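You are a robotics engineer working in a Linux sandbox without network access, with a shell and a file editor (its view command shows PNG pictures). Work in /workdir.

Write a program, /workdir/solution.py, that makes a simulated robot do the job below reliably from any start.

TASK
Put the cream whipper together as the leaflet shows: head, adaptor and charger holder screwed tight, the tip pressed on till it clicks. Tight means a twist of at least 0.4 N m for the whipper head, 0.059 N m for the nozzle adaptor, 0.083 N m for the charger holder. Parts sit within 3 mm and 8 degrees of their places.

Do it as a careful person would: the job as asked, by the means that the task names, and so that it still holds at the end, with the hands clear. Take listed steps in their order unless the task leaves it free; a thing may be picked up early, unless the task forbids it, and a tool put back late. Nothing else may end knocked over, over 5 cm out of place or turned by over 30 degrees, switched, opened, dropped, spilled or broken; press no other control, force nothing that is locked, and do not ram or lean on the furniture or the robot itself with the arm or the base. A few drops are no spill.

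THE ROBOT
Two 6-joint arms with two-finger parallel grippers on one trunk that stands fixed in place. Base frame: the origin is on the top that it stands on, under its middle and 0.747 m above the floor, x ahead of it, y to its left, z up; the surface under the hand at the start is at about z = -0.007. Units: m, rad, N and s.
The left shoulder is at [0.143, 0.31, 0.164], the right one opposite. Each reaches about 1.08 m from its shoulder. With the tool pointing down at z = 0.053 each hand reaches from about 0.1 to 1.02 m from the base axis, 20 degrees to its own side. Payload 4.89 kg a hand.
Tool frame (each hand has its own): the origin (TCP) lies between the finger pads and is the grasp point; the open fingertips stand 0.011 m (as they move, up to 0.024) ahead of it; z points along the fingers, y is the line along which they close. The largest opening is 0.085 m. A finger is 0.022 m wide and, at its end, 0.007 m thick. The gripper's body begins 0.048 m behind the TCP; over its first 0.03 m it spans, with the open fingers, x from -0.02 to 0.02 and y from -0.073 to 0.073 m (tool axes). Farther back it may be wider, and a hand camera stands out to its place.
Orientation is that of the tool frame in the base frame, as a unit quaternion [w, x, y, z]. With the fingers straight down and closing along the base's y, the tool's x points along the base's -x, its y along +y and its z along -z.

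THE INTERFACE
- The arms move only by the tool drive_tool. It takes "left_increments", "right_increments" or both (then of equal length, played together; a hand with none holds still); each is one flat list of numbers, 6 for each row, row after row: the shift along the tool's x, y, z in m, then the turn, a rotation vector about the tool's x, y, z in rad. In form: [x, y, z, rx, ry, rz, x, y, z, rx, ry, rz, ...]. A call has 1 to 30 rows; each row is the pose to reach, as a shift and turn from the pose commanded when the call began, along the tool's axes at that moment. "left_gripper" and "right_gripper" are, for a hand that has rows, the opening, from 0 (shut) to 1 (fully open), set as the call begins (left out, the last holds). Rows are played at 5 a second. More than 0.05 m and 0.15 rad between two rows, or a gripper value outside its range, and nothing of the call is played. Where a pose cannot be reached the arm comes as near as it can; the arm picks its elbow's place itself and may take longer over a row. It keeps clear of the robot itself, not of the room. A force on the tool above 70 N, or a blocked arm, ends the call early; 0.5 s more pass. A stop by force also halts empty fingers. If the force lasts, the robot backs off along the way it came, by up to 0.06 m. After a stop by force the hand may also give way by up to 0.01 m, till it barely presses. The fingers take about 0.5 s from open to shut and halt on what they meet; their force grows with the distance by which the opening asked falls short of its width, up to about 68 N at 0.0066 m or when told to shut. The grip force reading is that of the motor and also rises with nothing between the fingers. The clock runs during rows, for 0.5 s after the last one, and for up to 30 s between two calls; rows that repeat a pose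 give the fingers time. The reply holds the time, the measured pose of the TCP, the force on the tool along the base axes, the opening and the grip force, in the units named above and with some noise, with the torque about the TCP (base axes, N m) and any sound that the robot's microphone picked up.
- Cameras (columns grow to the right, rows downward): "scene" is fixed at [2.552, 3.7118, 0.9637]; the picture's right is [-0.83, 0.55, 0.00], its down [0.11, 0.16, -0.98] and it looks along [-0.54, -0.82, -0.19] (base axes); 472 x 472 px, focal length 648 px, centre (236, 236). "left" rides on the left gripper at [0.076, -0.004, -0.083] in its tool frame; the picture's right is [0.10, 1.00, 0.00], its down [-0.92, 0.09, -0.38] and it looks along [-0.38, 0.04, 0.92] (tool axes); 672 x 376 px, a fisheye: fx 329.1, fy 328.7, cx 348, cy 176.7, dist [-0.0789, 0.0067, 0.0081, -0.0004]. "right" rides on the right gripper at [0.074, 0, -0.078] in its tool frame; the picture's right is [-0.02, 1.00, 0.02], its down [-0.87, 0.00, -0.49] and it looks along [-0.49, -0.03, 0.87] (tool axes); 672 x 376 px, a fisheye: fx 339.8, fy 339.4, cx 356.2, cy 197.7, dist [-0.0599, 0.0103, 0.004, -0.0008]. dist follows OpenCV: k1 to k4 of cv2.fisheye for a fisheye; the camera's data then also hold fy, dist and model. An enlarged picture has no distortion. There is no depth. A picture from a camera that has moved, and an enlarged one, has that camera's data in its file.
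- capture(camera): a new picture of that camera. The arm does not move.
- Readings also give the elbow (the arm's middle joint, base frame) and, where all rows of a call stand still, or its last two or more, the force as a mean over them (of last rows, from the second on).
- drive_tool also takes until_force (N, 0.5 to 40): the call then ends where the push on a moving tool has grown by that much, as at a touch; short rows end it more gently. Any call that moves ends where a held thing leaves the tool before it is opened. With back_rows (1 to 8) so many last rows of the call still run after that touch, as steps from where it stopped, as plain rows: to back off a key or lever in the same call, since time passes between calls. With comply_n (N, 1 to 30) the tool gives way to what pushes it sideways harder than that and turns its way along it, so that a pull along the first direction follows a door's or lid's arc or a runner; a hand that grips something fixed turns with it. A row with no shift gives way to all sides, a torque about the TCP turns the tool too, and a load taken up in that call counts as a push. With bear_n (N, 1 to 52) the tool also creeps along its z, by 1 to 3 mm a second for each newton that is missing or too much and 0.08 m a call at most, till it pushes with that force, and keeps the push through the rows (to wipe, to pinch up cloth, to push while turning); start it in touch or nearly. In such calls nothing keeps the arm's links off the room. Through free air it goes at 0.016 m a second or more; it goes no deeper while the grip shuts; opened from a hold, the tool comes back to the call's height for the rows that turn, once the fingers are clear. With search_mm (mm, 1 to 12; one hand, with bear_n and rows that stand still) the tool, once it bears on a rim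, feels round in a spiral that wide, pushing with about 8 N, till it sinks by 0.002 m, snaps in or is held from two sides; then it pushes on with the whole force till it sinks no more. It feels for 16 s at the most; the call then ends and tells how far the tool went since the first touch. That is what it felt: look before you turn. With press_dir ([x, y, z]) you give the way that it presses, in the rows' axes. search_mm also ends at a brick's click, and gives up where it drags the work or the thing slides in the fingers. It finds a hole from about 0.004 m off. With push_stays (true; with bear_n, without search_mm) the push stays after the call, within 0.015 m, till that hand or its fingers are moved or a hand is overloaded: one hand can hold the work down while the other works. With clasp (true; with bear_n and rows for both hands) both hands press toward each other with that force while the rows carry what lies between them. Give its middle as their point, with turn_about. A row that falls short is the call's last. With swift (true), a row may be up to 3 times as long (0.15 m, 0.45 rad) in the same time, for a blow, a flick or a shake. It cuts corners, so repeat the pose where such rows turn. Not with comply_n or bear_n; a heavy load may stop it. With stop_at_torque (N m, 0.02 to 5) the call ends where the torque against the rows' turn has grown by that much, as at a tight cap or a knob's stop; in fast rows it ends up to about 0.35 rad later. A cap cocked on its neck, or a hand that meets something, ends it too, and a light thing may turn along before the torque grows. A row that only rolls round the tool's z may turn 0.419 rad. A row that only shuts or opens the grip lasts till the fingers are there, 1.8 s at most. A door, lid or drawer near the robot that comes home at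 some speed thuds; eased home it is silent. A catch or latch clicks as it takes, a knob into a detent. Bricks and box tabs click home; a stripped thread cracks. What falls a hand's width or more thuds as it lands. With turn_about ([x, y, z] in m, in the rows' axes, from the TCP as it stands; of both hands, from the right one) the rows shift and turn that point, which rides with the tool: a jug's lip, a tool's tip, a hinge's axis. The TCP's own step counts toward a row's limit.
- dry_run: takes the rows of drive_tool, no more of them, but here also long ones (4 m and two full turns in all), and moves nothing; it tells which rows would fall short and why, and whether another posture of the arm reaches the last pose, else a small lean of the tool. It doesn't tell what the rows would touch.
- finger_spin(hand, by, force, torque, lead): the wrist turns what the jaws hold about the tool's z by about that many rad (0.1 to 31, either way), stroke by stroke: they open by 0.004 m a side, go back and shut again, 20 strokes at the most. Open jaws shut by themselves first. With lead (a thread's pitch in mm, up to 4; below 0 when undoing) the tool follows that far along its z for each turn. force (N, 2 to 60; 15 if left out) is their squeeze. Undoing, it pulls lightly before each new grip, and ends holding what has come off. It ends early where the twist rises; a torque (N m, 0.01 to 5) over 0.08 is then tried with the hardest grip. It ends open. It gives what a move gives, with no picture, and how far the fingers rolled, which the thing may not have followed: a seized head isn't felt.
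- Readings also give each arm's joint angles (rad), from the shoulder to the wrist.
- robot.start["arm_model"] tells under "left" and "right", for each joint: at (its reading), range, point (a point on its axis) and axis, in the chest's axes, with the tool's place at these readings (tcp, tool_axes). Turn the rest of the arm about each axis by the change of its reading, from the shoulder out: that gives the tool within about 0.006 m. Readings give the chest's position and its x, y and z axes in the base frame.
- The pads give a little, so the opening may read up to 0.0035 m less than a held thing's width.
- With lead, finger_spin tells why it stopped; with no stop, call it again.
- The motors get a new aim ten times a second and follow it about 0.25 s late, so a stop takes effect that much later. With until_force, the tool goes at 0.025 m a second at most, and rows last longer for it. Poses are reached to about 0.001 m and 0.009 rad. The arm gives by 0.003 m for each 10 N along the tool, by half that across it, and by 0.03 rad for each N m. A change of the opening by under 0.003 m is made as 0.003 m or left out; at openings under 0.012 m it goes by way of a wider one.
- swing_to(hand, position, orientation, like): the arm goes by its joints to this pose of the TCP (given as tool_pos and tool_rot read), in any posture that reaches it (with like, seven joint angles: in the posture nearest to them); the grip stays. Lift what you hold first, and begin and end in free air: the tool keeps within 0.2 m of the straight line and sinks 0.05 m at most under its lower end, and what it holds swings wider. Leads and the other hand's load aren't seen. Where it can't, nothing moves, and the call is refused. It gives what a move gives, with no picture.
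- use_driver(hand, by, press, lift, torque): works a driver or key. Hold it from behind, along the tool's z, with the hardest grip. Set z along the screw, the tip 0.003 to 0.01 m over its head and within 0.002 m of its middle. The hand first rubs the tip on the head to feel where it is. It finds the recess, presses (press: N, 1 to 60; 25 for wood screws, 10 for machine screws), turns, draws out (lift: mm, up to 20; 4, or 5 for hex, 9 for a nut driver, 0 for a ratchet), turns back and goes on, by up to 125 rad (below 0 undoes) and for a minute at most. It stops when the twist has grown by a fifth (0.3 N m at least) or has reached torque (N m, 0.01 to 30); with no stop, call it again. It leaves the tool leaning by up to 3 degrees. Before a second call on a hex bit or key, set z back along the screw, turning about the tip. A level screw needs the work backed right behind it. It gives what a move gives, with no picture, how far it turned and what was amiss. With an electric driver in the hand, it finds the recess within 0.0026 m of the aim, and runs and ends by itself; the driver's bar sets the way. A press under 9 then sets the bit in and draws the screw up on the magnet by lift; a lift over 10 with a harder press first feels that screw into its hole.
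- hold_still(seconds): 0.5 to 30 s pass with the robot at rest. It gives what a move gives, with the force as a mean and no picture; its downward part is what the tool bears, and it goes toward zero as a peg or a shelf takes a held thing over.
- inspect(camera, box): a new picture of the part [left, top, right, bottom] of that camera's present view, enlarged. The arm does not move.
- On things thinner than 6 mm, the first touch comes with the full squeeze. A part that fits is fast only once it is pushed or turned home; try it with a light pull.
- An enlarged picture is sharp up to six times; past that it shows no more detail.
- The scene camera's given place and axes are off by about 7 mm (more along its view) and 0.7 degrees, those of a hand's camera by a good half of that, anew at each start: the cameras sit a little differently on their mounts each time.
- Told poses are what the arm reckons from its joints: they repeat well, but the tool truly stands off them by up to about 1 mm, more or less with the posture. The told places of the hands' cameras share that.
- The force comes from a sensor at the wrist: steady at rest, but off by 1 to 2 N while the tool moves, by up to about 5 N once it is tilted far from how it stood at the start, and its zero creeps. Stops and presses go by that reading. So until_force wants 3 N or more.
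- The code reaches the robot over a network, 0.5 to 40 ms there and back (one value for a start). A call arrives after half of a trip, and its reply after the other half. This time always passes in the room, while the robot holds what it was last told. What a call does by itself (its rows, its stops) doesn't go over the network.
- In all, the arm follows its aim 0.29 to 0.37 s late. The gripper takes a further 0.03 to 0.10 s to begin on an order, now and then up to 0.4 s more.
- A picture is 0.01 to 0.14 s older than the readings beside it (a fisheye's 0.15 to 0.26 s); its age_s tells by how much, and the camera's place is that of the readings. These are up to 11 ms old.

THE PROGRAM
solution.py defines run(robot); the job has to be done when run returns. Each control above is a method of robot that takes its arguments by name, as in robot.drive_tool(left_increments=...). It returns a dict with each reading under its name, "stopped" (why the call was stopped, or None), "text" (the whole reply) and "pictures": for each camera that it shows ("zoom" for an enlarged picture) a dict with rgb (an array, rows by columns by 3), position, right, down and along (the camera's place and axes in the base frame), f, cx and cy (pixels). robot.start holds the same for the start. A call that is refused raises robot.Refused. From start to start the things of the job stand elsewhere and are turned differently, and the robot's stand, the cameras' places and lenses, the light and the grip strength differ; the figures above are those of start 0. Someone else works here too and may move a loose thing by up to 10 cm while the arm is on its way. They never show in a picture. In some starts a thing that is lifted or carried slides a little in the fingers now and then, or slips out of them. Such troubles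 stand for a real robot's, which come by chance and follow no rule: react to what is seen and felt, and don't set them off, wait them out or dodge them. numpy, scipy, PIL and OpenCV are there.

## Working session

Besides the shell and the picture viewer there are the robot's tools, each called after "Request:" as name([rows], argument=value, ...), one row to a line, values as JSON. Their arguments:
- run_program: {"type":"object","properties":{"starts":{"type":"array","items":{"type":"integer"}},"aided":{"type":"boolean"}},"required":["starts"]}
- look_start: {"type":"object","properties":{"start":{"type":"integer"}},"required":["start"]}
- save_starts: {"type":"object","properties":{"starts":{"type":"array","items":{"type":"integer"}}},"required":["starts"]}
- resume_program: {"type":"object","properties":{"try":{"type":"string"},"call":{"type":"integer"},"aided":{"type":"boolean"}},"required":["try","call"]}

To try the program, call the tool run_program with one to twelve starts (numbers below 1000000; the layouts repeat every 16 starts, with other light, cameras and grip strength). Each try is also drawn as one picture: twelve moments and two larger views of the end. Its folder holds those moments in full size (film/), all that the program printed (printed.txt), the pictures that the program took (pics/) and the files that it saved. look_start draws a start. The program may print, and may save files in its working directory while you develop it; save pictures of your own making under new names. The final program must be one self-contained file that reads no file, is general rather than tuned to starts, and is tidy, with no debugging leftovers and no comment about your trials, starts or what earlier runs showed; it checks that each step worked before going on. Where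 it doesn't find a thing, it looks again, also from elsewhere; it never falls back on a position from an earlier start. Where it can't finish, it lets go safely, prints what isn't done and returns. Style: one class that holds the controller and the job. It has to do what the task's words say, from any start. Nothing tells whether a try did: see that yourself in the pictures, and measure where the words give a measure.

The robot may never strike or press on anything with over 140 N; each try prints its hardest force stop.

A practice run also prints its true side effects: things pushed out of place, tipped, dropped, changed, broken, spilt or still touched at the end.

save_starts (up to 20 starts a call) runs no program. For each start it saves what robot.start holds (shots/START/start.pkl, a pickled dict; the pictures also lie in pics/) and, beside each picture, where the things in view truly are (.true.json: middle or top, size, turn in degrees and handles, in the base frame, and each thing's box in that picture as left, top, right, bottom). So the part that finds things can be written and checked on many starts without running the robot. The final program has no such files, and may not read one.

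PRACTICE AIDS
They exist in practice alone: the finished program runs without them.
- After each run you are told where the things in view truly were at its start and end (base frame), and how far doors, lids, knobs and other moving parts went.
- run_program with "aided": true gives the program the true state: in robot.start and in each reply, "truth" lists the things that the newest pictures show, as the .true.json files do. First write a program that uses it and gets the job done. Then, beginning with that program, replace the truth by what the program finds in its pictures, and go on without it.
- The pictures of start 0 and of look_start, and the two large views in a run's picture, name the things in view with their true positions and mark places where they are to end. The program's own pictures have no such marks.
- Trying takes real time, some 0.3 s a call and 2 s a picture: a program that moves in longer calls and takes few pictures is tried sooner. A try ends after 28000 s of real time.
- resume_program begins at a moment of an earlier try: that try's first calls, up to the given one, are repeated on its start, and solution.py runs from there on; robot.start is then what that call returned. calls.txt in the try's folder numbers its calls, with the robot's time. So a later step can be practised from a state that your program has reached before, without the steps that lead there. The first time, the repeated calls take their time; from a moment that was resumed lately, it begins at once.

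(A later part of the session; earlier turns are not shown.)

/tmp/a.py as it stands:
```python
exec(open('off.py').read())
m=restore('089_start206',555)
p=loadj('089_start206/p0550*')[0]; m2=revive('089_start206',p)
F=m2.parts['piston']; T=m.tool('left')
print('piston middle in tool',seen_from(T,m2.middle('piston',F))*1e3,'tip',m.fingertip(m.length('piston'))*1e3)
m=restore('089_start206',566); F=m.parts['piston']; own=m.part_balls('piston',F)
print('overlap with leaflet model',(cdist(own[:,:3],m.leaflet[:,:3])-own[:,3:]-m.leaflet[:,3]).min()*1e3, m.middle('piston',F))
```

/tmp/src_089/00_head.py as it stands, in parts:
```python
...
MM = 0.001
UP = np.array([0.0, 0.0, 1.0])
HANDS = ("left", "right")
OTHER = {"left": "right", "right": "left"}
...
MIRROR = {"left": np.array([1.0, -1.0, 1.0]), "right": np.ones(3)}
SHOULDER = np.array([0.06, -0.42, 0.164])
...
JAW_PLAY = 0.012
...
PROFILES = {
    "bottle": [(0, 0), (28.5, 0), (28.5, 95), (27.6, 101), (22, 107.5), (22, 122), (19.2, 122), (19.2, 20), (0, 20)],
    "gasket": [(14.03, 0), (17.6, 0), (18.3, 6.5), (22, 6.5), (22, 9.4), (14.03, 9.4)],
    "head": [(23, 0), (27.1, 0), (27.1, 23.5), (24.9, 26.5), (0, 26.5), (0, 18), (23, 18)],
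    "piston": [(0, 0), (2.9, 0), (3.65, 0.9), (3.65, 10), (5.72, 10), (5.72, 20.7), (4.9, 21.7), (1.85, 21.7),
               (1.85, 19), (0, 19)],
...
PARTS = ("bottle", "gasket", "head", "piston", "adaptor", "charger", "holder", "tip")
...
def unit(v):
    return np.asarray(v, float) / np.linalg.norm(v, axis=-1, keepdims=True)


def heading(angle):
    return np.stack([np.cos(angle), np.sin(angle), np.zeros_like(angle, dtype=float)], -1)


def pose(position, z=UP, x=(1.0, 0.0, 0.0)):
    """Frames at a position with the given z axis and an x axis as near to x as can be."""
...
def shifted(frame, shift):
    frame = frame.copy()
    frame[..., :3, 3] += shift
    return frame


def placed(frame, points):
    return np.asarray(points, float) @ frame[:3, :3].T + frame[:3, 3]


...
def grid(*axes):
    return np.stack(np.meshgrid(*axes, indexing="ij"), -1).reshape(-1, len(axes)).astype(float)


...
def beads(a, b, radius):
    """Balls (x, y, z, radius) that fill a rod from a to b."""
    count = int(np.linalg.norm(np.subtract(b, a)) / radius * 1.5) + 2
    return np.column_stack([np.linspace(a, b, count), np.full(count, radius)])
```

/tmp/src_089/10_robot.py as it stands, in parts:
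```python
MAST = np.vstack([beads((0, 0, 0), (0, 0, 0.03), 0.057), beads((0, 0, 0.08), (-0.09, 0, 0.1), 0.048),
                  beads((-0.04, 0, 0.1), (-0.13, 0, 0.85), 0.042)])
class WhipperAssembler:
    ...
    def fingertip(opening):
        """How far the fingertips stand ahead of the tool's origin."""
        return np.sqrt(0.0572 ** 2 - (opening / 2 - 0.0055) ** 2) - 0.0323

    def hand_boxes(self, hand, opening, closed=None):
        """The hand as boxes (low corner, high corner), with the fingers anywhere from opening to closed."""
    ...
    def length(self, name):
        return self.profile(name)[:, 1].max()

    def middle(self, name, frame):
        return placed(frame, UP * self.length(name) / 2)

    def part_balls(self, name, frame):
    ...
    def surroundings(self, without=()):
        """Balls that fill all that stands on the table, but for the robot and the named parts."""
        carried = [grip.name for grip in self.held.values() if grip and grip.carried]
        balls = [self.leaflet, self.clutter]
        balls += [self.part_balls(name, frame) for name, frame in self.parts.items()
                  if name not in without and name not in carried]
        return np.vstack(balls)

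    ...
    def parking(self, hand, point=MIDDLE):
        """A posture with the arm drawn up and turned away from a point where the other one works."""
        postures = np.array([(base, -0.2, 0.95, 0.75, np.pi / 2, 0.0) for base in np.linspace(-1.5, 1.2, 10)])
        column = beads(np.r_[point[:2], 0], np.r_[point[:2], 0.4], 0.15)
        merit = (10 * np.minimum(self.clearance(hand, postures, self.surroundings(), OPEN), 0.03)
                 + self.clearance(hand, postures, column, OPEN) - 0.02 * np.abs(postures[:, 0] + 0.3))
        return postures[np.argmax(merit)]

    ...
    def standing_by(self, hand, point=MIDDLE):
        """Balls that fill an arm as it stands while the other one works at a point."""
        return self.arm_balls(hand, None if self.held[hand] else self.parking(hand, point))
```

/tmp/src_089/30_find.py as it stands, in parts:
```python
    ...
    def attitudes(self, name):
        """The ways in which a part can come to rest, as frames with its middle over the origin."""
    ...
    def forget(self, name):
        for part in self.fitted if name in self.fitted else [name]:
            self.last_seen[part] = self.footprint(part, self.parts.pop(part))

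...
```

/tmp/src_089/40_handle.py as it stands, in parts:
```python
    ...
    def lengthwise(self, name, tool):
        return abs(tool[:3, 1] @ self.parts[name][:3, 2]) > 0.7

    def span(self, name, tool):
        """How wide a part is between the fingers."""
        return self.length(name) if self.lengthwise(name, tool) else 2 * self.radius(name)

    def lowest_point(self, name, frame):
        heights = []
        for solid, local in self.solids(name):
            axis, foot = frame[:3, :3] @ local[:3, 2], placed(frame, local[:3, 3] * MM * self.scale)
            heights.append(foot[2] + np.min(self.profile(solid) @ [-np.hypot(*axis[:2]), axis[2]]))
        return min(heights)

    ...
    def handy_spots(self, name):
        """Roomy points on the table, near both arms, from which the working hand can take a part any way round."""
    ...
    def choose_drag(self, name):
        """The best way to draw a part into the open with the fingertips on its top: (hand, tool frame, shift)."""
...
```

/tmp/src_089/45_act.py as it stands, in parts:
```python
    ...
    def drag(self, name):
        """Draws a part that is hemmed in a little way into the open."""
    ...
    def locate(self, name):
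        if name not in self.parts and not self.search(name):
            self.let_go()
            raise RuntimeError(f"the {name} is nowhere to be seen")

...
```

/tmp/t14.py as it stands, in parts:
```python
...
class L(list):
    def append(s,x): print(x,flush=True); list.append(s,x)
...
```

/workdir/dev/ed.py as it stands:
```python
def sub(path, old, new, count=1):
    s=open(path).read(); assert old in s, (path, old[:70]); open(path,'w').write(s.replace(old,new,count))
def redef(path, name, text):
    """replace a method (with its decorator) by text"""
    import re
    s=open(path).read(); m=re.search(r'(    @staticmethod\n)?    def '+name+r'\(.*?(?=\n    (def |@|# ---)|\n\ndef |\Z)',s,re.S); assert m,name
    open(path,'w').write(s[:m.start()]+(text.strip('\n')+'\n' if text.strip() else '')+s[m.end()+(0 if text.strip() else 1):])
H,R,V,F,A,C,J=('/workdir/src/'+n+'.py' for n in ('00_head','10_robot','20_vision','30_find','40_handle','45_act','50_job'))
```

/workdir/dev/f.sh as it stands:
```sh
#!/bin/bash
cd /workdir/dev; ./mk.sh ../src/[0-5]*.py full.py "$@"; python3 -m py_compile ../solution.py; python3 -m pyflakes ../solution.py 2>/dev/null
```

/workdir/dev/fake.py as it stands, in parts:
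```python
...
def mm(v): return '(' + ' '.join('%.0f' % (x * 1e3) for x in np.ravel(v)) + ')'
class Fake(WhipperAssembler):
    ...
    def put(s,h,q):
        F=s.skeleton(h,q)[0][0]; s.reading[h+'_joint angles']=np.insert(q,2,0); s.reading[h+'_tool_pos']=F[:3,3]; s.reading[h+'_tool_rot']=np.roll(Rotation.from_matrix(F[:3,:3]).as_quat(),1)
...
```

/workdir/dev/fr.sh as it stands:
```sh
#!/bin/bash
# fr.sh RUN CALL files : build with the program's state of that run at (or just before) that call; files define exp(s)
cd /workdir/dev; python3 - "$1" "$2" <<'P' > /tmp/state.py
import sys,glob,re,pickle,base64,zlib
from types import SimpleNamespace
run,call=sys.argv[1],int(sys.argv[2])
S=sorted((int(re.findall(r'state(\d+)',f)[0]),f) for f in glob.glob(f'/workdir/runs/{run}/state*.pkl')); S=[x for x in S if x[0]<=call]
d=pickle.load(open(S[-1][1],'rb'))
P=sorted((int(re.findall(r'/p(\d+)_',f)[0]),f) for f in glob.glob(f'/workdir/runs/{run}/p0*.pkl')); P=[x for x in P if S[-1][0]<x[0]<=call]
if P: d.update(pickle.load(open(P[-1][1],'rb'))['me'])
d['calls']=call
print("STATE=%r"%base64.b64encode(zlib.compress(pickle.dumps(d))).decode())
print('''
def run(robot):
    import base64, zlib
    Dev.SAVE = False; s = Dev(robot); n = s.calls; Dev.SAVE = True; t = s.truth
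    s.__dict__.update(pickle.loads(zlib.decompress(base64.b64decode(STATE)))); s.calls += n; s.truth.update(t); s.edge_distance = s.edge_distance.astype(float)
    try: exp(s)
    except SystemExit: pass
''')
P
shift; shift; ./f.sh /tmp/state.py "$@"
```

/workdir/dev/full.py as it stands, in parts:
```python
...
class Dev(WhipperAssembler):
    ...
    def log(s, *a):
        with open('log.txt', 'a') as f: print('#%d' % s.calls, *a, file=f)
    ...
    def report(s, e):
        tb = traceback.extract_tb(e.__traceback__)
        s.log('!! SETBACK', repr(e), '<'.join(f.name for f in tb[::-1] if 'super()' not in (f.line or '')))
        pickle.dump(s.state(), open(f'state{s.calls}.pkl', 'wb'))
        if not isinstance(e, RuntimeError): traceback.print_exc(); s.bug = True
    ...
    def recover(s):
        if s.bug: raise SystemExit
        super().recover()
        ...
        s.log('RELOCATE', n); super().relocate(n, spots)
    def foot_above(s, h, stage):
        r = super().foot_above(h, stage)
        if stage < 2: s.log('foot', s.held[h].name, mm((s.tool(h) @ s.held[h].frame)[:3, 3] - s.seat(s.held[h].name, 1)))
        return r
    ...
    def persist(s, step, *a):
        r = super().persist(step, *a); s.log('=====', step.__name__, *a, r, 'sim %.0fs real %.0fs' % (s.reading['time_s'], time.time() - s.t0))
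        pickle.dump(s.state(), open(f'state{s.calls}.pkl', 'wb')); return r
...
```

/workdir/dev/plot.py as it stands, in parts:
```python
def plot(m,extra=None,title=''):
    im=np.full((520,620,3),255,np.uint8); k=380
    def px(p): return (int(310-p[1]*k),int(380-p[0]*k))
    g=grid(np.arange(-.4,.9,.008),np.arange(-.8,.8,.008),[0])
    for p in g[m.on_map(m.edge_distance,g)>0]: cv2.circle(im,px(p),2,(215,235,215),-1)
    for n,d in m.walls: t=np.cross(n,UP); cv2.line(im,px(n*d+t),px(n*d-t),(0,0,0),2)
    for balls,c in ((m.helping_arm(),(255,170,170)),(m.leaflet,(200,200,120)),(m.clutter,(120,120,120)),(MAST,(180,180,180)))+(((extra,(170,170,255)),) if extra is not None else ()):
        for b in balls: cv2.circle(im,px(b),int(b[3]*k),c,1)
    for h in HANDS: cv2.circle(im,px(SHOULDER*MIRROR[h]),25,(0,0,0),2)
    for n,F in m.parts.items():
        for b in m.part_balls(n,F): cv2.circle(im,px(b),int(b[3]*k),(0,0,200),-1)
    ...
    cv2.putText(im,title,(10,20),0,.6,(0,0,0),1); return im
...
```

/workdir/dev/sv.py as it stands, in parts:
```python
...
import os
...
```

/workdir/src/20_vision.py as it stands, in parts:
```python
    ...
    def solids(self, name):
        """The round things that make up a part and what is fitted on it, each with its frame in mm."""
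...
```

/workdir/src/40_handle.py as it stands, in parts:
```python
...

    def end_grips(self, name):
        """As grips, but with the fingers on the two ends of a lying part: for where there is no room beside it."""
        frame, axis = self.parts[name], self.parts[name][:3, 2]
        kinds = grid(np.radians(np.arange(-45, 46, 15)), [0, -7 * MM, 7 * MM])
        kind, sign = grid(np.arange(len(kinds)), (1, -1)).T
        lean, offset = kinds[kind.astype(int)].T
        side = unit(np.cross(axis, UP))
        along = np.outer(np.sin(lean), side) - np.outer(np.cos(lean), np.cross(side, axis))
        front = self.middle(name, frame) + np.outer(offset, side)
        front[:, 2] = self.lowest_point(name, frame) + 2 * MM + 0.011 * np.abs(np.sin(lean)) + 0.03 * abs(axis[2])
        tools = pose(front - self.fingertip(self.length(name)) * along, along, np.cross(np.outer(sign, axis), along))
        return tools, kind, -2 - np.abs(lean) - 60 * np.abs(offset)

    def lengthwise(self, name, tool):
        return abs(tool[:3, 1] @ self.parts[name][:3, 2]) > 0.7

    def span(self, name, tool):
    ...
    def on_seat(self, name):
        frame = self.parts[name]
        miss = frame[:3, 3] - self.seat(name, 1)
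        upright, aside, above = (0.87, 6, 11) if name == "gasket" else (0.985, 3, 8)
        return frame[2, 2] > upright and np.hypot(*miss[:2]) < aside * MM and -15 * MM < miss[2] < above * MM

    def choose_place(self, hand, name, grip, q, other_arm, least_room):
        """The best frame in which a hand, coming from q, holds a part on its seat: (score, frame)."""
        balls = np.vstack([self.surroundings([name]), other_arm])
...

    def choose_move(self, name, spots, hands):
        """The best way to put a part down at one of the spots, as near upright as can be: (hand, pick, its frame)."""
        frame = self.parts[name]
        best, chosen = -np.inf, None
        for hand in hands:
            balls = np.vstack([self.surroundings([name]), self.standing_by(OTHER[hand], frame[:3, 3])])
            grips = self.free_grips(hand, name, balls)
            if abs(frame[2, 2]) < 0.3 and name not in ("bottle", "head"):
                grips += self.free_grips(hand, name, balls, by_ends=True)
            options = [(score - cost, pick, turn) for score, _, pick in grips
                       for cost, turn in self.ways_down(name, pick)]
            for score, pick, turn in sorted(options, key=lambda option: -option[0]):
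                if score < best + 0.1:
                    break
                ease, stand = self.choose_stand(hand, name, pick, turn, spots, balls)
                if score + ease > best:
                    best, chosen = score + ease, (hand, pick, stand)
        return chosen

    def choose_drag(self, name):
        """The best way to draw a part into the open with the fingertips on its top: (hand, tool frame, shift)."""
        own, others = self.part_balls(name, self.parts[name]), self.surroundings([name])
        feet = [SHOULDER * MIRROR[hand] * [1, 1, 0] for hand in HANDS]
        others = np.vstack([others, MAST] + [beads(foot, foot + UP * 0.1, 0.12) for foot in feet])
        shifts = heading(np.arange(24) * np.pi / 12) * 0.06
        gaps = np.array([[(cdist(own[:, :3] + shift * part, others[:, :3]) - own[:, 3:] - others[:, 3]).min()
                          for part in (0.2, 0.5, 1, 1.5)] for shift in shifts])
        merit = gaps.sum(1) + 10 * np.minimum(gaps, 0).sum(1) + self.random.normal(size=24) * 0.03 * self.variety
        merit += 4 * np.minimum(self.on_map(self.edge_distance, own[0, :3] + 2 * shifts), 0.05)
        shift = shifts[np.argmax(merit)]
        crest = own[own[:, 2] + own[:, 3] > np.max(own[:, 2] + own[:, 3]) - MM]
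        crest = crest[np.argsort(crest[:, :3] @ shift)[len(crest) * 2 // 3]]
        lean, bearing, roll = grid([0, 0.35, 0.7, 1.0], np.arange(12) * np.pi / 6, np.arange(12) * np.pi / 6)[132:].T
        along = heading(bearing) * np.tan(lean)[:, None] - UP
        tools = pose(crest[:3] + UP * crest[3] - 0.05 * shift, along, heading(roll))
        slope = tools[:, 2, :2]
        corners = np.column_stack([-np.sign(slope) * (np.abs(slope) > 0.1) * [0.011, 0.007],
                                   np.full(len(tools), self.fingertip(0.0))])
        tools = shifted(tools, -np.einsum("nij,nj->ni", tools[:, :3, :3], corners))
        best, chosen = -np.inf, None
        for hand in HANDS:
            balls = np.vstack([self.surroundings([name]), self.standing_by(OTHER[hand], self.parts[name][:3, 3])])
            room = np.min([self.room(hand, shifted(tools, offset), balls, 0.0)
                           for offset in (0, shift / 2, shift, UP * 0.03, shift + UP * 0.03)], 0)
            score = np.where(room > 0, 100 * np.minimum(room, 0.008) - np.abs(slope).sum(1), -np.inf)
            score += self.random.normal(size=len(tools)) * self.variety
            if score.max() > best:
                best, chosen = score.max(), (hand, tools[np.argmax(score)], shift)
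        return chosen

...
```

```bash
cd /workdir/dev; echo $PYTHONPATH; cp /tmp/a.py a1.py; python3 a1.py; cat worlds.py; cat w185c.py | head -40
```

```text
piston middle in tool [ 5.1839 -1.1334 28.4953] tip 24.522464108635123
overlap with leaflet model -10.28495274885638 [ 0.3956 -0.1833 -0.0021]
"""worlds after the survey, cached in /tmp/W*.pkl"""
exec(open('/workdir/dev/sv.py').read()); exec(open('/workdir/dev/plot.py').read())
import re
KEYS=('parts','scale','table','walls','leaflet','clutter','edge_distance','mount')
def true_frame(t,n):
    c=np.array(t['centre'],float); a=np.radians(t['yaw'])
    if n=='head': return pose(np.r_[c[:2],t['foot_top_z'][0]]-heading(a+np.pi/2)*(t['size'][1]-t['size'][0])/2,UP,heading(a))
    if t['tilt']<30: return pose(np.r_[c[:2],t['foot_top_z'][0]])
    return pose(c-heading(a)*t['size'][2]/2,heading(a),UP)
def states(run): return sorted(int(re.findall(r'state(\d+)',f)[0]) for f in glob.glob(f'/workdir/runs/{run}/state*.pkl'))
def wide(run):
    m=restore(run,states(run)[0]); r=dict(m.reading)
    V=[view(m,p) for p in loadj(f'{run}/p*calibrate*.pkl') if 'dist' in p]; m.reading=r; return m,V
def random_world(seed):
    r=np.random.default_rng(seed); m=machine(0); m.__dict__.update(world('14')); m.scale=r.uniform(.95,1.1); m.table=r.uniform(-.01,0); sg=r.choice([-1,1])
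    roomy=seed>=1000
    a,d=(r.uniform(-.15,.15),r.uniform(.71,.78)) if roomy else (sg*np.radians(r.uniform(35,54)),r.uniform(.475,.54))
    F=pose(UP*m.table,UP,heading(a)); m.walls=[(heading(a),d)]; loc=seen_from(F,MAP)
    m.edge_distance=ndimage.distance_transform_edt((loc[...,0]>d-.84)&(loc[...,0]<d+.05)&(np.abs(loc[...,1])<.9)&(np.abs(MAP[...,1])<.82))*CELL
    yaw=r.normal()*.15; W=r.uniform(.39,.45); side=r.uniform(-.2,.2) if roomy else -sg*r.uniform(.32,.5)
    c=placed(F,(d-.19-.15*abs(yaw)-.1*r.random()**2,side,0)); back=heading(a+yaw); across=heading(a+yaw+np.pi/2)*W
    sh=c-across/2+grid(np.linspace(0,1,22),np.linspace(0,1,17))@[across,W*(.36*back+.63*UP)]; m.leaflet=np.insert(sh,3,.016,axis=1)
    under=c-across/2+grid(np.linspace(0,1,22),np.linspace(0,1,10))@[across,W*.46*back]; m.clutter=np.insert(under+UP*.01,3,.007,axis=1); m.parts={}
    def spot(): return placed(F,(r.uniform(d-.65,d-.25),side+r.uniform(-.28,.28),0))
    def free(b,gap):
        o=np.vstack([MAST,m.surroundings()]); return (cdist(b[:,:2],o[:,:2])-b[:,3:]-o[:,3]).min()>gap and all((m.floor(b[:,:3]+x)==m.table).all() for x in grid([-.02,.02],[-.02,.02],[0]))
    while True:
        b=np.insert(placed(pose(spot(),UP,heading(r.uniform(0,7))),grid(np.arange(-.064,.065,.008),np.arange(-.024,.025,.008),[.01])),3,.007,axis=1)
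        if free(b,.03): m.clutter=np.vstack([m.clutter,b]); break
    for n in PARTS:
        while True:
            h=heading(r.uniform(0,7)); f=pose(spot()+UP*m.radius(n)-h*m.length(n)/2,h,UP) if n in('adaptor','holder','tip') or (n=='charger' and r.random()<.1) else pose(spot(),UP,h)
            if free(m.part_balls(n,f),.028): m.parts[n]=f; break
    return {k:getattr(m,k) for k in KEYS}
def world(s):
    if str(s)[0]=='r': return random_world(int(s[1:]))
    f=f'/tmp/W{s}.pkl'
    if not os.path.exists(f):
        if str(s).isdigit():
            m,V=survey_data(int(s)); m.find_table(V); m.find_wall(V,m.find_leaflet(V)); m.rule_out(V,m.leaflet)
            m.scale=m.truth['bottle']['size'][2]/.122; m.table=m.truth['bottle']['foot_top_z'][0]
            for n in PARTS: m.parts[n]=true_frame(m.truth[n],n)
        else:
            m,V=wide(s); t=m.table; m.table=-.005; m.find_table(V); m.find_wall(V,m.find_leaflet(V)); m.rule_out(V,m.leaflet); m.table=t
        for n in m.parts: m.rule_out(V,m.part_balls(n,m.parts[n]))
        m.find_clutter(V); pickle.dump({k:getattr(m,k) for k in KEYS},open(f,'wb'))
    return pickle.load(open(f,'rb'))
ALL=[str(s) for s in SET]+[os.path.basename(d) for d in sorted(glob.glob('/workdir/runs/067_start*'),key=lambda d:int(d.split('start')[1]))]
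exec(open('off.py').read())
from scipy.optimize import least_squares
P=loadj('088_start185/p*calibrate*')
m=revive('088_start185',loadj('088_start185/p0606*')[0])
c=np.array([.499,-.03,0]); back=heading(np.radians(44.)); side=heading(np.radians(-46.))
V=[]
for p in P:
    if 'dist' not in p: continue
    v=view(m,p); u=m.project(v,c+UP*.13)
    if 50<u[0]<620 and 20<u[1]<356: V.append(v)
U=[(236,275),(435,265),(540,87),(665,121)]
r=least_squares(lambda x:np.ravel([m.project(v,x)-u for v,u in zip(V,U)]),c+UP*.2)
print(r.fun,(r.x-c)@np.array([back,side,UP]).T)
import json
for s in range(33):
    for f in sorted(glob.glob(f'/workdir/shots/{s}/pics/*.true.json')):
        t=[t for t in json.load(open(f)) if t['name']=='leaflet']
        if t: print(s,t[0]['centre'],t[0]['size'],t[0]['yaw']); break
```

```bash
cd /workdir/dev; rm -rf /tmp/src_pre206; cp -r ../src /tmp/src_pre206; cat > a2.py <<'E'
exec(open('ed.py').read())
redef(A,'end_grips','''
    def end_grips(self, name):
        """As grips, but with the fingers on the two ends of a lying part: for where there is no room beside it."""
        frame, axis = self.parts[name], self.parts[name][:3, 2]
        kinds = grid(np.radians(np.arange(-45, 46, 15)), np.arange(-8, 9, 4) * MM)
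        kind, sign = grid(np.arange(len(kinds)), (1, -1)).T
        lean, offset = kinds[kind.astype(int)].T
        side = unit(np.cross(axis, UP))
        along = np.outer(np.sin(lean), side) - np.outer(np.cos(lean), np.cross(side, axis))
        centre = self.middle(name, frame) + offset[:, None] * np.cross(axis, along)
        bottom = self.lowest_point(name, frame) + 1.5 * MM + 0.011 * np.abs(np.sin(lean)) + 0.03 * abs(axis[2])
        depth = (centre[:, 2] - bottom) / np.cos(lean)
        origin = centre + (depth - self.fingertip(self.length(name)))[:, None] * along
        tools, keep = pose(origin, along, np.cross(np.outer(sign, axis), along)), depth > 2 * MM
        return tools[keep], kind[keep], (-2 - np.abs(lean) - 60 * np.abs(offset))[keep]
''')
sub(A,'''    def choose_move(self, name, spots, hands):''','''    def close_round(self, name):
        """A part's surroundings, close to it without the margin that it lies within, and with less after setbacks."""
        balls, own = self.surroundings([name]), self.part_balls(name, self.parts[name])
        gaps = (cdist(balls[:, :3], own[:, :3]) - own[:, 3]).min(1) - balls[:, 3]
        balls[gaps < 0.05, 3] -= np.clip(-gaps.min(), 0, 0.014) + 0.012 * self.variety
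        return balls

    def choose_move(self, name, spots, hands):''')
sub(A,'''            balls = np.vstack([self.surroundings([name]), self.standing_by(OTHER[hand], frame[:3, 3])])''','''            balls = np.vstack([self.close_round(name), self.standing_by(OTHER[hand], frame[:3, 3])])''')
sub(A,'''            balls = np.vstack([self.surroundings([name]), self.standing_by(OTHER[hand], self.parts[name][:3, 3])])''','''            balls = np.vstack([self.close_round(name), self.standing_by(OTHER[hand], frame[:3, 3])])''')
sub(A,'''        own, others = self.part_balls(name, self.parts[name]), self.surroundings([name])
        feet = [SHOULDER * MIRROR[hand] * [1, 1, 0] for hand in HANDS]
        others = np.vstack([others, MAST] + [beads(foot, foot + UP * 0.1, 0.12) for foot in feet])
        shifts = heading(np.arange(24) * np.pi / 12) * 0.06
''','''        frame = self.parts[name]
        own, feet = self.part_balls(name, frame), [SHOULDER * MIRROR[hand] * [1, 1, 0] for hand in HANDS]
        others = np.vstack([self.close_round(name), MAST] + [beads(foot, foot + UP * 0.1, 0.12) for foot in feet])
        shifts, side = heading(np.arange(24) * np.pi / 12) * 0.06, np.cross(frame[:3, 2], UP)
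        rolling = shifts @ side
        shifts -= np.outer(rolling - np.clip(rolling, -0.015, 0.015), side)
''')
E
python3 a2.py
cat > lf.py <<'E'
"""parts that lie against the leaflet's true foot: which attempt gets a hand there without touching it"""
import sys; A0=sys.argv[1:]; sys.argv=sys.argv[:1]
exec(open('fake.py').read())
def one(seed,n):
    r=np.random.default_rng(seed); m=Fake('r%d'%(seed%40),seed); L=m.leaflet[:,:3].reshape(22,17,3).copy()
    side=unit(L[-1,0]-L[0,0]); up=unit(L[0,-1]-L[0,0]); back=unit(up*[1,1,0]); N=np.cross(side,up); N*=-np.sign(N@back)
    off=r.uniform(-.006,.013); m.leaflet[:,:3]+=off*back; m.clutter=m.clutter[220:]
    for h in HANDS: m.put(h,m.parking(h))
    m.worker,m.helper='right','left'
    A=[a for a in m.attitudes(n) if (a[2,2]>.99 if n=='gasket' else True if n=='head' else abs(a[2,2])<.1)]; F=shifted(A[r.integers(len(A))],L[0,0]+(L[-1,0]-L[0,0])*r.uniform(.1,.9))
    P=np.vstack([placed(F,placed(l,[(a*np.cos(t),a*np.sin(t),z) for a,z in PROFILES[s] for t in np.arange(36)*np.pi/18])*MM*m.scale) for s,l in m.solids(n)])
    g=((P-L[0,0])@N).min(); extra=r.choice([0,0,r.uniform(0,.015)]); F=shifted(F,back*(g/-(N@back)-extra)); m.parts[n]=F
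    spots=m.handy_spots(n); out=[]
    def gap(h,T,w,c): return min(((placed(T,grid(*b.T))-L[0,0])@N).min() for b in m.hand_boxes(h,w,c))
    for k in range(10):
        m.variety=min(.06*k,.5); mv=m.choose_move(n,spots,HANDS)
        if mv: w=m.span(n,mv[1]); g=gap(mv[0],mv[1],w+JAW_PLAY,w); out.append('%s%.0f'%('E' if m.lengthwise(n,mv[1]) else 'G',g*1e3))
        else:
            d=m.choose_drag(n)
            if not d: out.append('-'); continue
            g=gap(d[0],d[1],0,0); out.append('D%.0f(lean %.0f away %.0f)'%(g*1e3,np.degrees(np.arccos(-d[1][2,2])),-d[2]@back*1e3))
        if g>-.001: break
    else: out.append('FAILED')
    print(seed,n,'off %.0f extra %.0f'%(off*1e3,extra*1e3),'top to wall %.0f up %.1f'%(np.degrees(np.arccos(F[:3,2]@back)),F[2,2]),mm(F[:2,3]),' '.join(out),flush=True)
for s in range(int(A0[0]),int(A0[1]),2): one(s,(A0[2].split(',') if len(A0)>2 else PARTS)[s//2%(len(A0[2].split(',')) if len(A0)>2 else 8)])
E
export OMP_NUM_THREADS=1 OPENBLAS_NUM_THREADS=1; (timeout 500 python3 lf.py 0 96 > /tmp/f0.txt 2>&1 & timeout 500 python3 lf.py 1 96 > /tmp/f1.txt 2>&1; wait); cat /tmp/f0.txt /tmp/f1.txt | sort -k2,2 -s
```

```text
8 adaptor off 0 extra 12 top to wall 146 up 0.0 (465 -29) G17
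24 adaptor off 0 extra 0 top to wall 54 up 0.0 (378 -38) D10(lean 0 away 32)
40 adaptor off 8 extra 1 top to wall 117 up 0.0 (572 310) E-0
56 adaptor off 8 extra 0 top to wall 178 up 0.0 (446 -11) G12
72 adaptor off 10 extra 0 top to wall 8 up 0.0 (359 164) G10
88 adaptor off -2 extra 10 top to wall 106 up 0.0 (538 31) E7
9 adaptor off 11 extra 0 top to wall 114 up 0.0 (589 82) D14(lean 0 away 26)
25 adaptor off -3 extra 0 top to wall 59 up 0.0 (423 80) D8(lean 20 away 41)
41 adaptor off 12 extra 12 top to wall 62 up 0.0 (341 -49) D17(lean 20 away 28)
57 adaptor off 7 extra 0 top to wall 55 up 0.0 (575 226) G-4 G-4 G-2 G-4 G-4 G-2 G-6 G-6 G-6 G-6 FAILED
73 adaptor off 3 extra 0 top to wall 54 up 0.0 (530 -190) G-2 G-2 G-2 G-2 G-4 G-4 G-2 G-2 G-4 G-4 FAILED
89 adaptor off 5 extra 0 top to wall 138 up 0.0 (653 127) G3
0 bottle off 6 extra 0 top to wall 69 up 0.0 (409 141) G-4 G-4 G-4 G-4 G-4 G-4 G-2 G-4 G-5 G-4 FAILED
16 bottle off 5 extra 0 top to wall 26 up 0.0 (534 -306) G18
32 bottle off -3 extra 0 top to wall 82 up 0.0 (353 156) D35(lean 0 away 18)
48 bottle off 1 extra 0 top to wall 56 up 0.0 (509 84) G6
64 bottle off 12 extra 0 top to wall 18 up 0.0 (429 -232) G15
80 bottle off 8 extra 0 top to wall 111 up 0.0 (377 19) G12
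1 bottle off 4 extra 14 top to wall 38 up 0.0 (275 5) G27
17 bottle off 10 extra 0 top to wall 157 up 0.0 (518 134) G60
33 bottle off 2 extra 0 top to wall 162 up 0.0 (402 -51) G58
49 bottle off 1 extra 0 top to wall 78 up 0.0 (473 38) D30(lean 0 away 26)
65 bottle off -5 extra 0 top to wall 37 up 0.0 (419 214) G17
81 bottle off 2 extra 0 top to wall 140 up 0.0 (547 100) G42
10 charger off 12 extra 0 top to wall 130 up 0.0 (470 -121) G6
26 charger off 3 extra 0 top to wall 31 up 0.0 (324 -32) G7
42 charger off 9 extra 0 top to wall 20 up 0.0 (440 227) G7
58 charger off -0 extra 3 top to wall 122 up 0.0 (539 -204) G5
74 charger off 11 extra 0 top to wall 100 up 0.0 (615 177) D3(lean 0 away 25)
90 charger off 1 extra 6 top to wall 70 up 0.0 (516 -229) E0
11 charger off -4 extra 0 top to wall 30 up 0.0 (291 -152) G3
27 charger off 7 extra 0 top to wall 111 up 0.0 (580 -162) E-4 E-4 E-4 E-4 E-4 E-4 E-4 E-4 E-4 E-4 FAILED
43 charger off 6 extra 0 top to wall 89 up 0.0 (311 -9) E-3 E-3 E2
59 charger off 5 extra 6 top to wall 31 up 0.0 (309 124) G9
75 charger off -2 extra 0 top to wall 98 up 0.0 (501 -98) E1
91 charger off -1 extra 4 top to wall 174 up 0.0 (305 -85) G26
2 gasket off -1 extra 0 top to wall 90 up 1.0 (385 41) G10
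18 gasket off 2 extra 0 top to wall 90 up 1.0 (432 -119) D29(lean 40 away 52)
34 gasket off -6 extra 0 top to wall 90 up 1.0 (636 216) G5
50 gasket off 9 extra 0 top to wall 90 up 1.0 (436 -113) G8
66 gasket off 12 extra 1 top to wall 90 up 1.0 (500 65) G9
82 gasket off 13 extra 3 top to wall 90 up 1.0 (463 202) G9
3 gasket off -4 extra 12 top to wall 90 up 1.0 (327 38) G15
19 gasket off 2 extra 4 top to wall 90 up 1.0 (555 297) G9
35 gasket off 0 extra 0 top to wall 90 up 1.0 (522 -134) G8
51 gasket off 12 extra 0 top to wall 90 up 1.0 (373 -229) G5
67 gasket off 2 extra 0 top to wall 90 up 1.0 (545 -151) G0
83 gasket off 0 extra 0 top to wall 90 up 1.0 (287 -14) G6
4 head off 12 extra 0 top to wall 45 up 0.0 (291 -26) D22(lean 0 away 36)
20 head off -1 extra 0 top to wall 89 up -0.9 (590 -274) G6
36 head off -3 extra 0 top to wall 60 up 0.0 (637 258) D30(lean 0 away 36)
52 head off 6 extra 0 top to wall 69 up -0.9 (361 163) G12
68 head off 3 extra 9 top to wall 41 up 0.0 (412 -253) G18
84 head off 8 extra 13 top to wall 73 up -0.9 (326 -91) G18
5 head off 9 extra 4 top to wall 90 up 1.0 (408 89) G19
21 head off 9 extra 0 top to wall 122 up 0.0 (398 203) D28(lean 0 away 30)
37 head off 7 extra 0 top to wall 97 up 0.0 (312 -107) G1
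53 head off -6 extra 14 top to wall 70 up 0.0 (301 105) G17
69 head off 5 extra 0 top to wall 65 up 0.0 (542 225) G3
85 head off -5 extra 0 top to wall 17 up 0.0 (399 80) G18
12 holder off -1 extra 3 top to wall 115 up 0.0 (258 57) G11
28 holder off 10 extra 0 top to wall 113 up 0.0 (435 -223) G7
44 holder off -4 extra 0 top to wall 24 up 0.0 (363 -190) G12
60 holder off 0 extra 0 top to wall 176 up 0.0 (624 -283) G31
76 holder off 9 extra 11 top to wall 72 up 0.0 (595 230) E8
92 holder off 5 extra 0 top to wall 109 up 0.0 (300 91) G5
13 holder off 10 extra 4 top to wall 49 up 0.0 (359 213) G5
29 holder off -5 extra 0 top to wall 29 up 0.0 (442 169) G10
45 holder off 5 extra 0 top to wall 16 up 0.0 (424 169) G10
61 holder off 1 extra 11 top to wall 32 up 0.0 (348 221) G17
77 holder off 9 extra 0 top to wall 9 up 0.0 (330 -9) G8
93 holder off 13 extra 0 top to wall 23 up 0.0 (303 160) G2
6 piston off 4 extra 0 top to wall 136 up 0.0 (502 -108) D2(lean 0 away 50)
22 piston off 1 extra 0 top to wall 81 up 0.0 (604 -229) D-0(lean 0 away 23)
38 piston off 3 extra 0 top to wall 128 up 0.0 (564 121) D1(lean 0 away 46)
54 piston off -2 extra 0 top to wall 133 up 0.0 (434 -41) D2(lean 0 away 46)
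70 piston off 1 extra 14 top to wall 141 up 0.0 (395 2) D15(lean 0 away 51)
86 piston off 6 extra 0 top to wall 104 up 0.0 (457 -59) D-2(lean 0 away 28) E-4 E-4 E-4 E-11 E-11 E-11 E-4 E-4 E-15 FAILED
7 piston off 6 extra 3 top to wall 66 up 0.0 (403 -149) D6(lean 0 away 37)
23 piston off 7 extra 0 top to wall 76 up 0.0 (305 94) D1(lean 0 away 28)
39 piston off 4 extra 0 top to wall 113 up 0.0 (495 -217) D-1(lean 0 away 35) D1(lean 40 away 35)
55 piston off 10 extra 3 top to wall 17 up 0.0 (374 80) D9(lean 0 away 48)
71 piston off -1 extra 0 top to wall 159 up 0.0 (347 -34) G3
87 piston off 5 extra 7 top to wall 54 up 0.0 (503 -331) D10(lean 0 away 43)
14 tip off 10 extra 0 top to wall 7 up 0.0 (540 146) G8
30 tip off -2 extra 0 top to wall 15 up 0.0 (337 -66) G1
46 tip off 11 extra 0 top to wall 116 up 0.0 (538 -156) D9(lean 0 away 37)
62 tip off 6 extra 4 top to wall 111 up 0.0 (463 -20) E1
78 tip off 2 extra 13 top to wall 176 up 0.0 (504 68) G26
94 tip off -1 extra 1 top to wall 107 up 0.0 (557 111) E-2 E-2 E-2 E-2 E1
15 tip off 7 extra 1 top to wall 11 up 0.0 (390 122) G7
31 tip off 11 extra 0 top to wall 153 up 0.0 (361 -52) G9
47 tip off 8 extra 2 top to wall 120 up 0.0 (458 -220) D12(lean 0 away 42)
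63 tip off 5 extra 8 top to wall 104 up 0.0 (295 91) D13(lean 0 away 26)
79 tip off 11 extra 0 top to wall 7 up 0.0 (284 -53) G7
95 tip off 4 extra 6 top to wall 137 up 0.0 (382 62) G13
```

```bash
cd /workdir/dev; cat > a2.py <<'E'
exec(open('ed.py').read())
redef(A,'close_round','''
    def close_round(self, name):
        """A part's surroundings, set back where it lies within their margin; after setbacks, by more or by less."""
        balls, own = self.surroundings([name]), self.part_balls(name, self.parts[name])
        gaps = (cdist(balls[:, :3], own[:, :3]) - own[:, 3]).min(1) - balls[:, 3]
        if gaps.min() < 5 * MM:
            near = gaps < 0.05
            away = unit((balls[near].mean(0) - own.mean(0)) * [1, 1, 0, 0])
            balls[near] += away * (max(-gaps.min(), 0) + self.random.normal(0.004, 0.012) * self.variety)
        return balls
''')
E
python3 a2.py; sed -i 's/for k in range(10):/for k in range(14):/' lf.py
export OMP_NUM_THREADS=1 OPENBLAS_NUM_THREADS=1; (timeout 560 python3 lf.py 0 128 > /tmp/f0.txt 2>&1 & timeout 560 python3 lf.py 1 128 > /tmp/f1.txt 2>&1; wait); cat /tmp/f0.txt /tmp/f1.txt | wc -l; cat /tmp/f0.txt /tmp/f1.txt | sort -k2,2 -s | grep -v ") [GE][0-9]*$"
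```

```text
128
24 adaptor off 0 extra 0 top to wall 54 up 0.0 (378 -38) D10(lean 0 away 32)
40 adaptor off 8 extra 1 top to wall 117 up 0.0 (572 310) D15(lean 0 away 18)
88 adaptor off -2 extra 10 top to wall 106 up 0.0 (538 31) D18(lean 0 away 30)
9 adaptor off 11 extra 0 top to wall 114 up 0.0 (589 82) D14(lean 0 away 26)
25 adaptor off -3 extra 0 top to wall 59 up 0.0 (423 80) D9(lean 0 away 39)
41 adaptor off 12 extra 12 top to wall 62 up 0.0 (341 -49) D17(lean 20 away 28)
57 adaptor off 7 extra 0 top to wall 55 up 0.0 (575 226) D11(lean 0 away 45)
73 adaptor off 3 extra 0 top to wall 54 up 0.0 (530 -190) - - - - - - - D15(lean 40 away 45)
0 bottle off 6 extra 0 top to wall 69 up 0.0 (409 141) D23(lean 0 away 33)
32 bottle off -3 extra 0 top to wall 82 up 0.0 (353 156) D35(lean 0 away 20)
49 bottle off 1 extra 0 top to wall 78 up 0.0 (473 38) D30(lean 0 away 26)
113 bottle off -5 extra 0 top to wall 60 up 0.0 (502 -229) D34(lean 0 away -7)
74 charger off 11 extra 0 top to wall 100 up 0.0 (615 177) D3(lean 0 away 25)
90 charger off 1 extra 6 top to wall 70 up 0.0 (516 -229) D18(lean 0 away 28)
27 charger off 7 extra 0 top to wall 111 up 0.0 (580 -162) D9(lean 0 away 35)
43 charger off 6 extra 0 top to wall 89 up 0.0 (311 -9) D1(lean 0 away 15)
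75 charger off -2 extra 0 top to wall 98 up 0.0 (501 -98) D4(lean 0 away 22)
18 gasket off 2 extra 0 top to wall 90 up 1.0 (432 -119) D29(lean 40 away 52)
98 gasket off 12 extra 0 top to wall 90 up 1.0 (400 -86) D15(lean 20 away 43)
114 gasket off 8 extra 0 top to wall 90 up 1.0 (440 47) D21(lean 0 away 45)
19 gasket off 2 extra 4 top to wall 90 up 1.0 (555 297) - - - - - D24(lean 40 away 57)
67 gasket off 2 extra 0 top to wall 90 up 1.0 (545 -151) D7(lean 0 away 46)
4 head off 12 extra 0 top to wall 45 up 0.0 (291 -26) D22(lean 0 away 36)
36 head off -3 extra 0 top to wall 60 up 0.0 (637 258) D30(lean 0 away 36)
21 head off 9 extra 0 top to wall 122 up 0.0 (398 203) D28(lean 0 away 30)
29 holder off -5 extra 0 top to wall 29 up 0.0 (442 169) D35(lean 40 away 54)
93 holder off 13 extra 0 top to wall 23 up 0.0 (303 160) G-1 G-1 G-2 G-2 G-1 G-1 G3
109 holder off 4 extra 5 top to wall 125 up 0.0 (537 201) D18(lean 0 away 45)
125 holder off 10 extra 0 top to wall 154 up 0.0 (395 25) D20(lean 0 away 43)
6 piston off 4 extra 0 top to wall 136 up 0.0 (502 -108) D2(lean 0 away 50)
22 piston off 1 extra 0 top to wall 81 up 0.0 (604 -229) D5(lean 40 away 21)
38 piston off 3 extra 0 top to wall 128 up 0.0 (564 121) D9(lean 40 away 46)
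54 piston off -2 extra 0 top to wall 133 up 0.0 (434 -41) D9(lean 40 away 46)
70 piston off 1 extra 14 top to wall 141 up 0.0 (395 2) D15(lean 0 away 51)
86 piston off 6 extra 0 top to wall 104 up 0.0 (457 -59) D-3(lean 0 away 28) D-2(lean 0 away 28) D6(lean 40 away 28)
102 piston off -3 extra 0 top to wall 123 up 0.0 (467 -11) D6(lean 40 away 44)
118 piston off 12 extra 3 top to wall 14 up 0.0 (442 12) D10(lean 20 away 51)
7 piston off 6 extra 3 top to wall 66 up 0.0 (403 -149) D11(lean 20 away 37)
23 piston off 7 extra 0 top to wall 76 up 0.0 (305 94) D8(lean 20 away 28)
39 piston off 4 extra 0 top to wall 113 up 0.0 (495 -217) D-1(lean 0 away 31)
55 piston off 10 extra 3 top to wall 17 up 0.0 (374 80) D9(lean 0 away 48)
87 piston off 5 extra 7 top to wall 54 up 0.0 (503 -331) D16(lean 20 away 43)
103 piston off -0 extra 0 top to wall 158 up 0.0 (312 87) D6(lean 0 away 24)
119 piston off 12 extra 2 top to wall 115 up 0.0 (328 -46) D11(lean 20 away 25)
30 tip off -2 extra 0 top to wall 15 up 0.0 (337 -66) D12(lean 20 away 48)
46 tip off 11 extra 0 top to wall 116 up 0.0 (538 -156) D9(lean 0 away 37)
62 tip off 6 extra 4 top to wall 111 up 0.0 (463 -20) D11(lean 0 away 33)
94 tip off -1 extra 1 top to wall 107 up 0.0 (557 111) D8(lean 0 away 31)
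126 tip off -6 extra 15 top to wall 68 up 0.0 (564 -228) D19(lean 0 away 24)
47 tip off 8 extra 2 top to wall 120 up 0.0 (458 -220) D12(lean 0 away 42)
63 tip off 5 extra 8 top to wall 104 up 0.0 (295 91) D13(lean 0 away 26)
111 tip off -3 extra 0 top to wall 69 up 0.0 (381 -92) D6(lean 0 away 29)
127 tip off -5 extra 0 top to wall 96 up 0.0 (483 -262) D11(lean 57 away 19)
```

```bash
cd /workdir/dev; cat > a2.py <<'E'
exec(open('ed.py').read())
sub('full.py','''    def foot_above(s, h, stage):''','''    def choose_drag(s, n):
        r = super().choose_drag(n)
        if r: s.log('DRAG', r[0], n, 'at', mm(s.middle(n, s.parts[n])), 'axis', s.parts[n][:3, 2].round(2), 'by', mm(r[2]), 'z', r[1][:3, 2].round(2), 'y', r[1][:3, 1].round(2))
        return r
    def foot_above(s, h, stage):''')
E
python3 a2.py; cat > d1.py <<'E'
def exp(s):
    s.persist(s.add, 'piston')
    for n in ('adaptor', 'tip', 'holder', 'charger'):
        try:
            s.variety = 0; s.forget(n); s.locate(n); a = s.middle(n, s.parts[n]); s.drag(n); s.locate(n); s.log('MOVED', n, mm(s.middle(n, s.parts[n]) - a))
        except RuntimeError as e: s.report(e); s.recover()
E
./fr.sh 089_start206 566 d1.py
```

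```text
(no output)
```

Request:
resume_program(try="089_start206", call=566)

```text
start 206: the program ran to its end; ended at 1593 s after 226 calls; force stops 1, the hardest at 70 N; side effects: none; picture: runs/090_start206/film.png
truly, at the start (base frame, m): whipper bottle middle [0.216, -0.394, 0.06], turned 61.0 degrees; head gasket middle [0.29, -0.233, -0.003], turned 30.0 degrees; valve piston middle [0.305, -0.288, 0.004], turned 162.0 degrees; gas charger middle [0.282, -0.469, 0.001], turned -48.0 degrees; whipper head middle [0.22, -0.007, 0.014], turned -84.0 degrees; nozzle adaptor middle [0.141, -0.208, 0.002], turned -158.0 degrees; charger holder middle [0.112, -0.109, 0.005], turned 123.0 degrees; piping tip middle [0.052, -0.285, 0.0], turned 5.0 degrees; leaflet middle [0.494, -0.139, 0.12], turned -49.0 degrees; grey drying board middle [0.419, -0.336, 0.0], turned -29.0 degrees
truly, at the end (base frame, m): whipper bottle middle [0.144, -0.216, 0.043], turned -86.0 degrees; gas charger middle [0.294, -0.478, 0.001], turned -48.0 degrees; whipper head middle [0.221, -0.221, 0.03], turned -89.0 degrees; nozzle adaptor middle [0.142, -0.212, 0.002], turned -73.0 degrees; charger holder middle [0.095, -0.122, 0.006], turned -148.0 degrees; piping tip middle [0.051, -0.283, 0.0], turned 93.0 degrees; grey drying board middle [0.419, -0.336, 0.0], turned -29.0 degrees; leaflet middle [0.494, -0.139, 0.12], turned -49.0 degrees
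```

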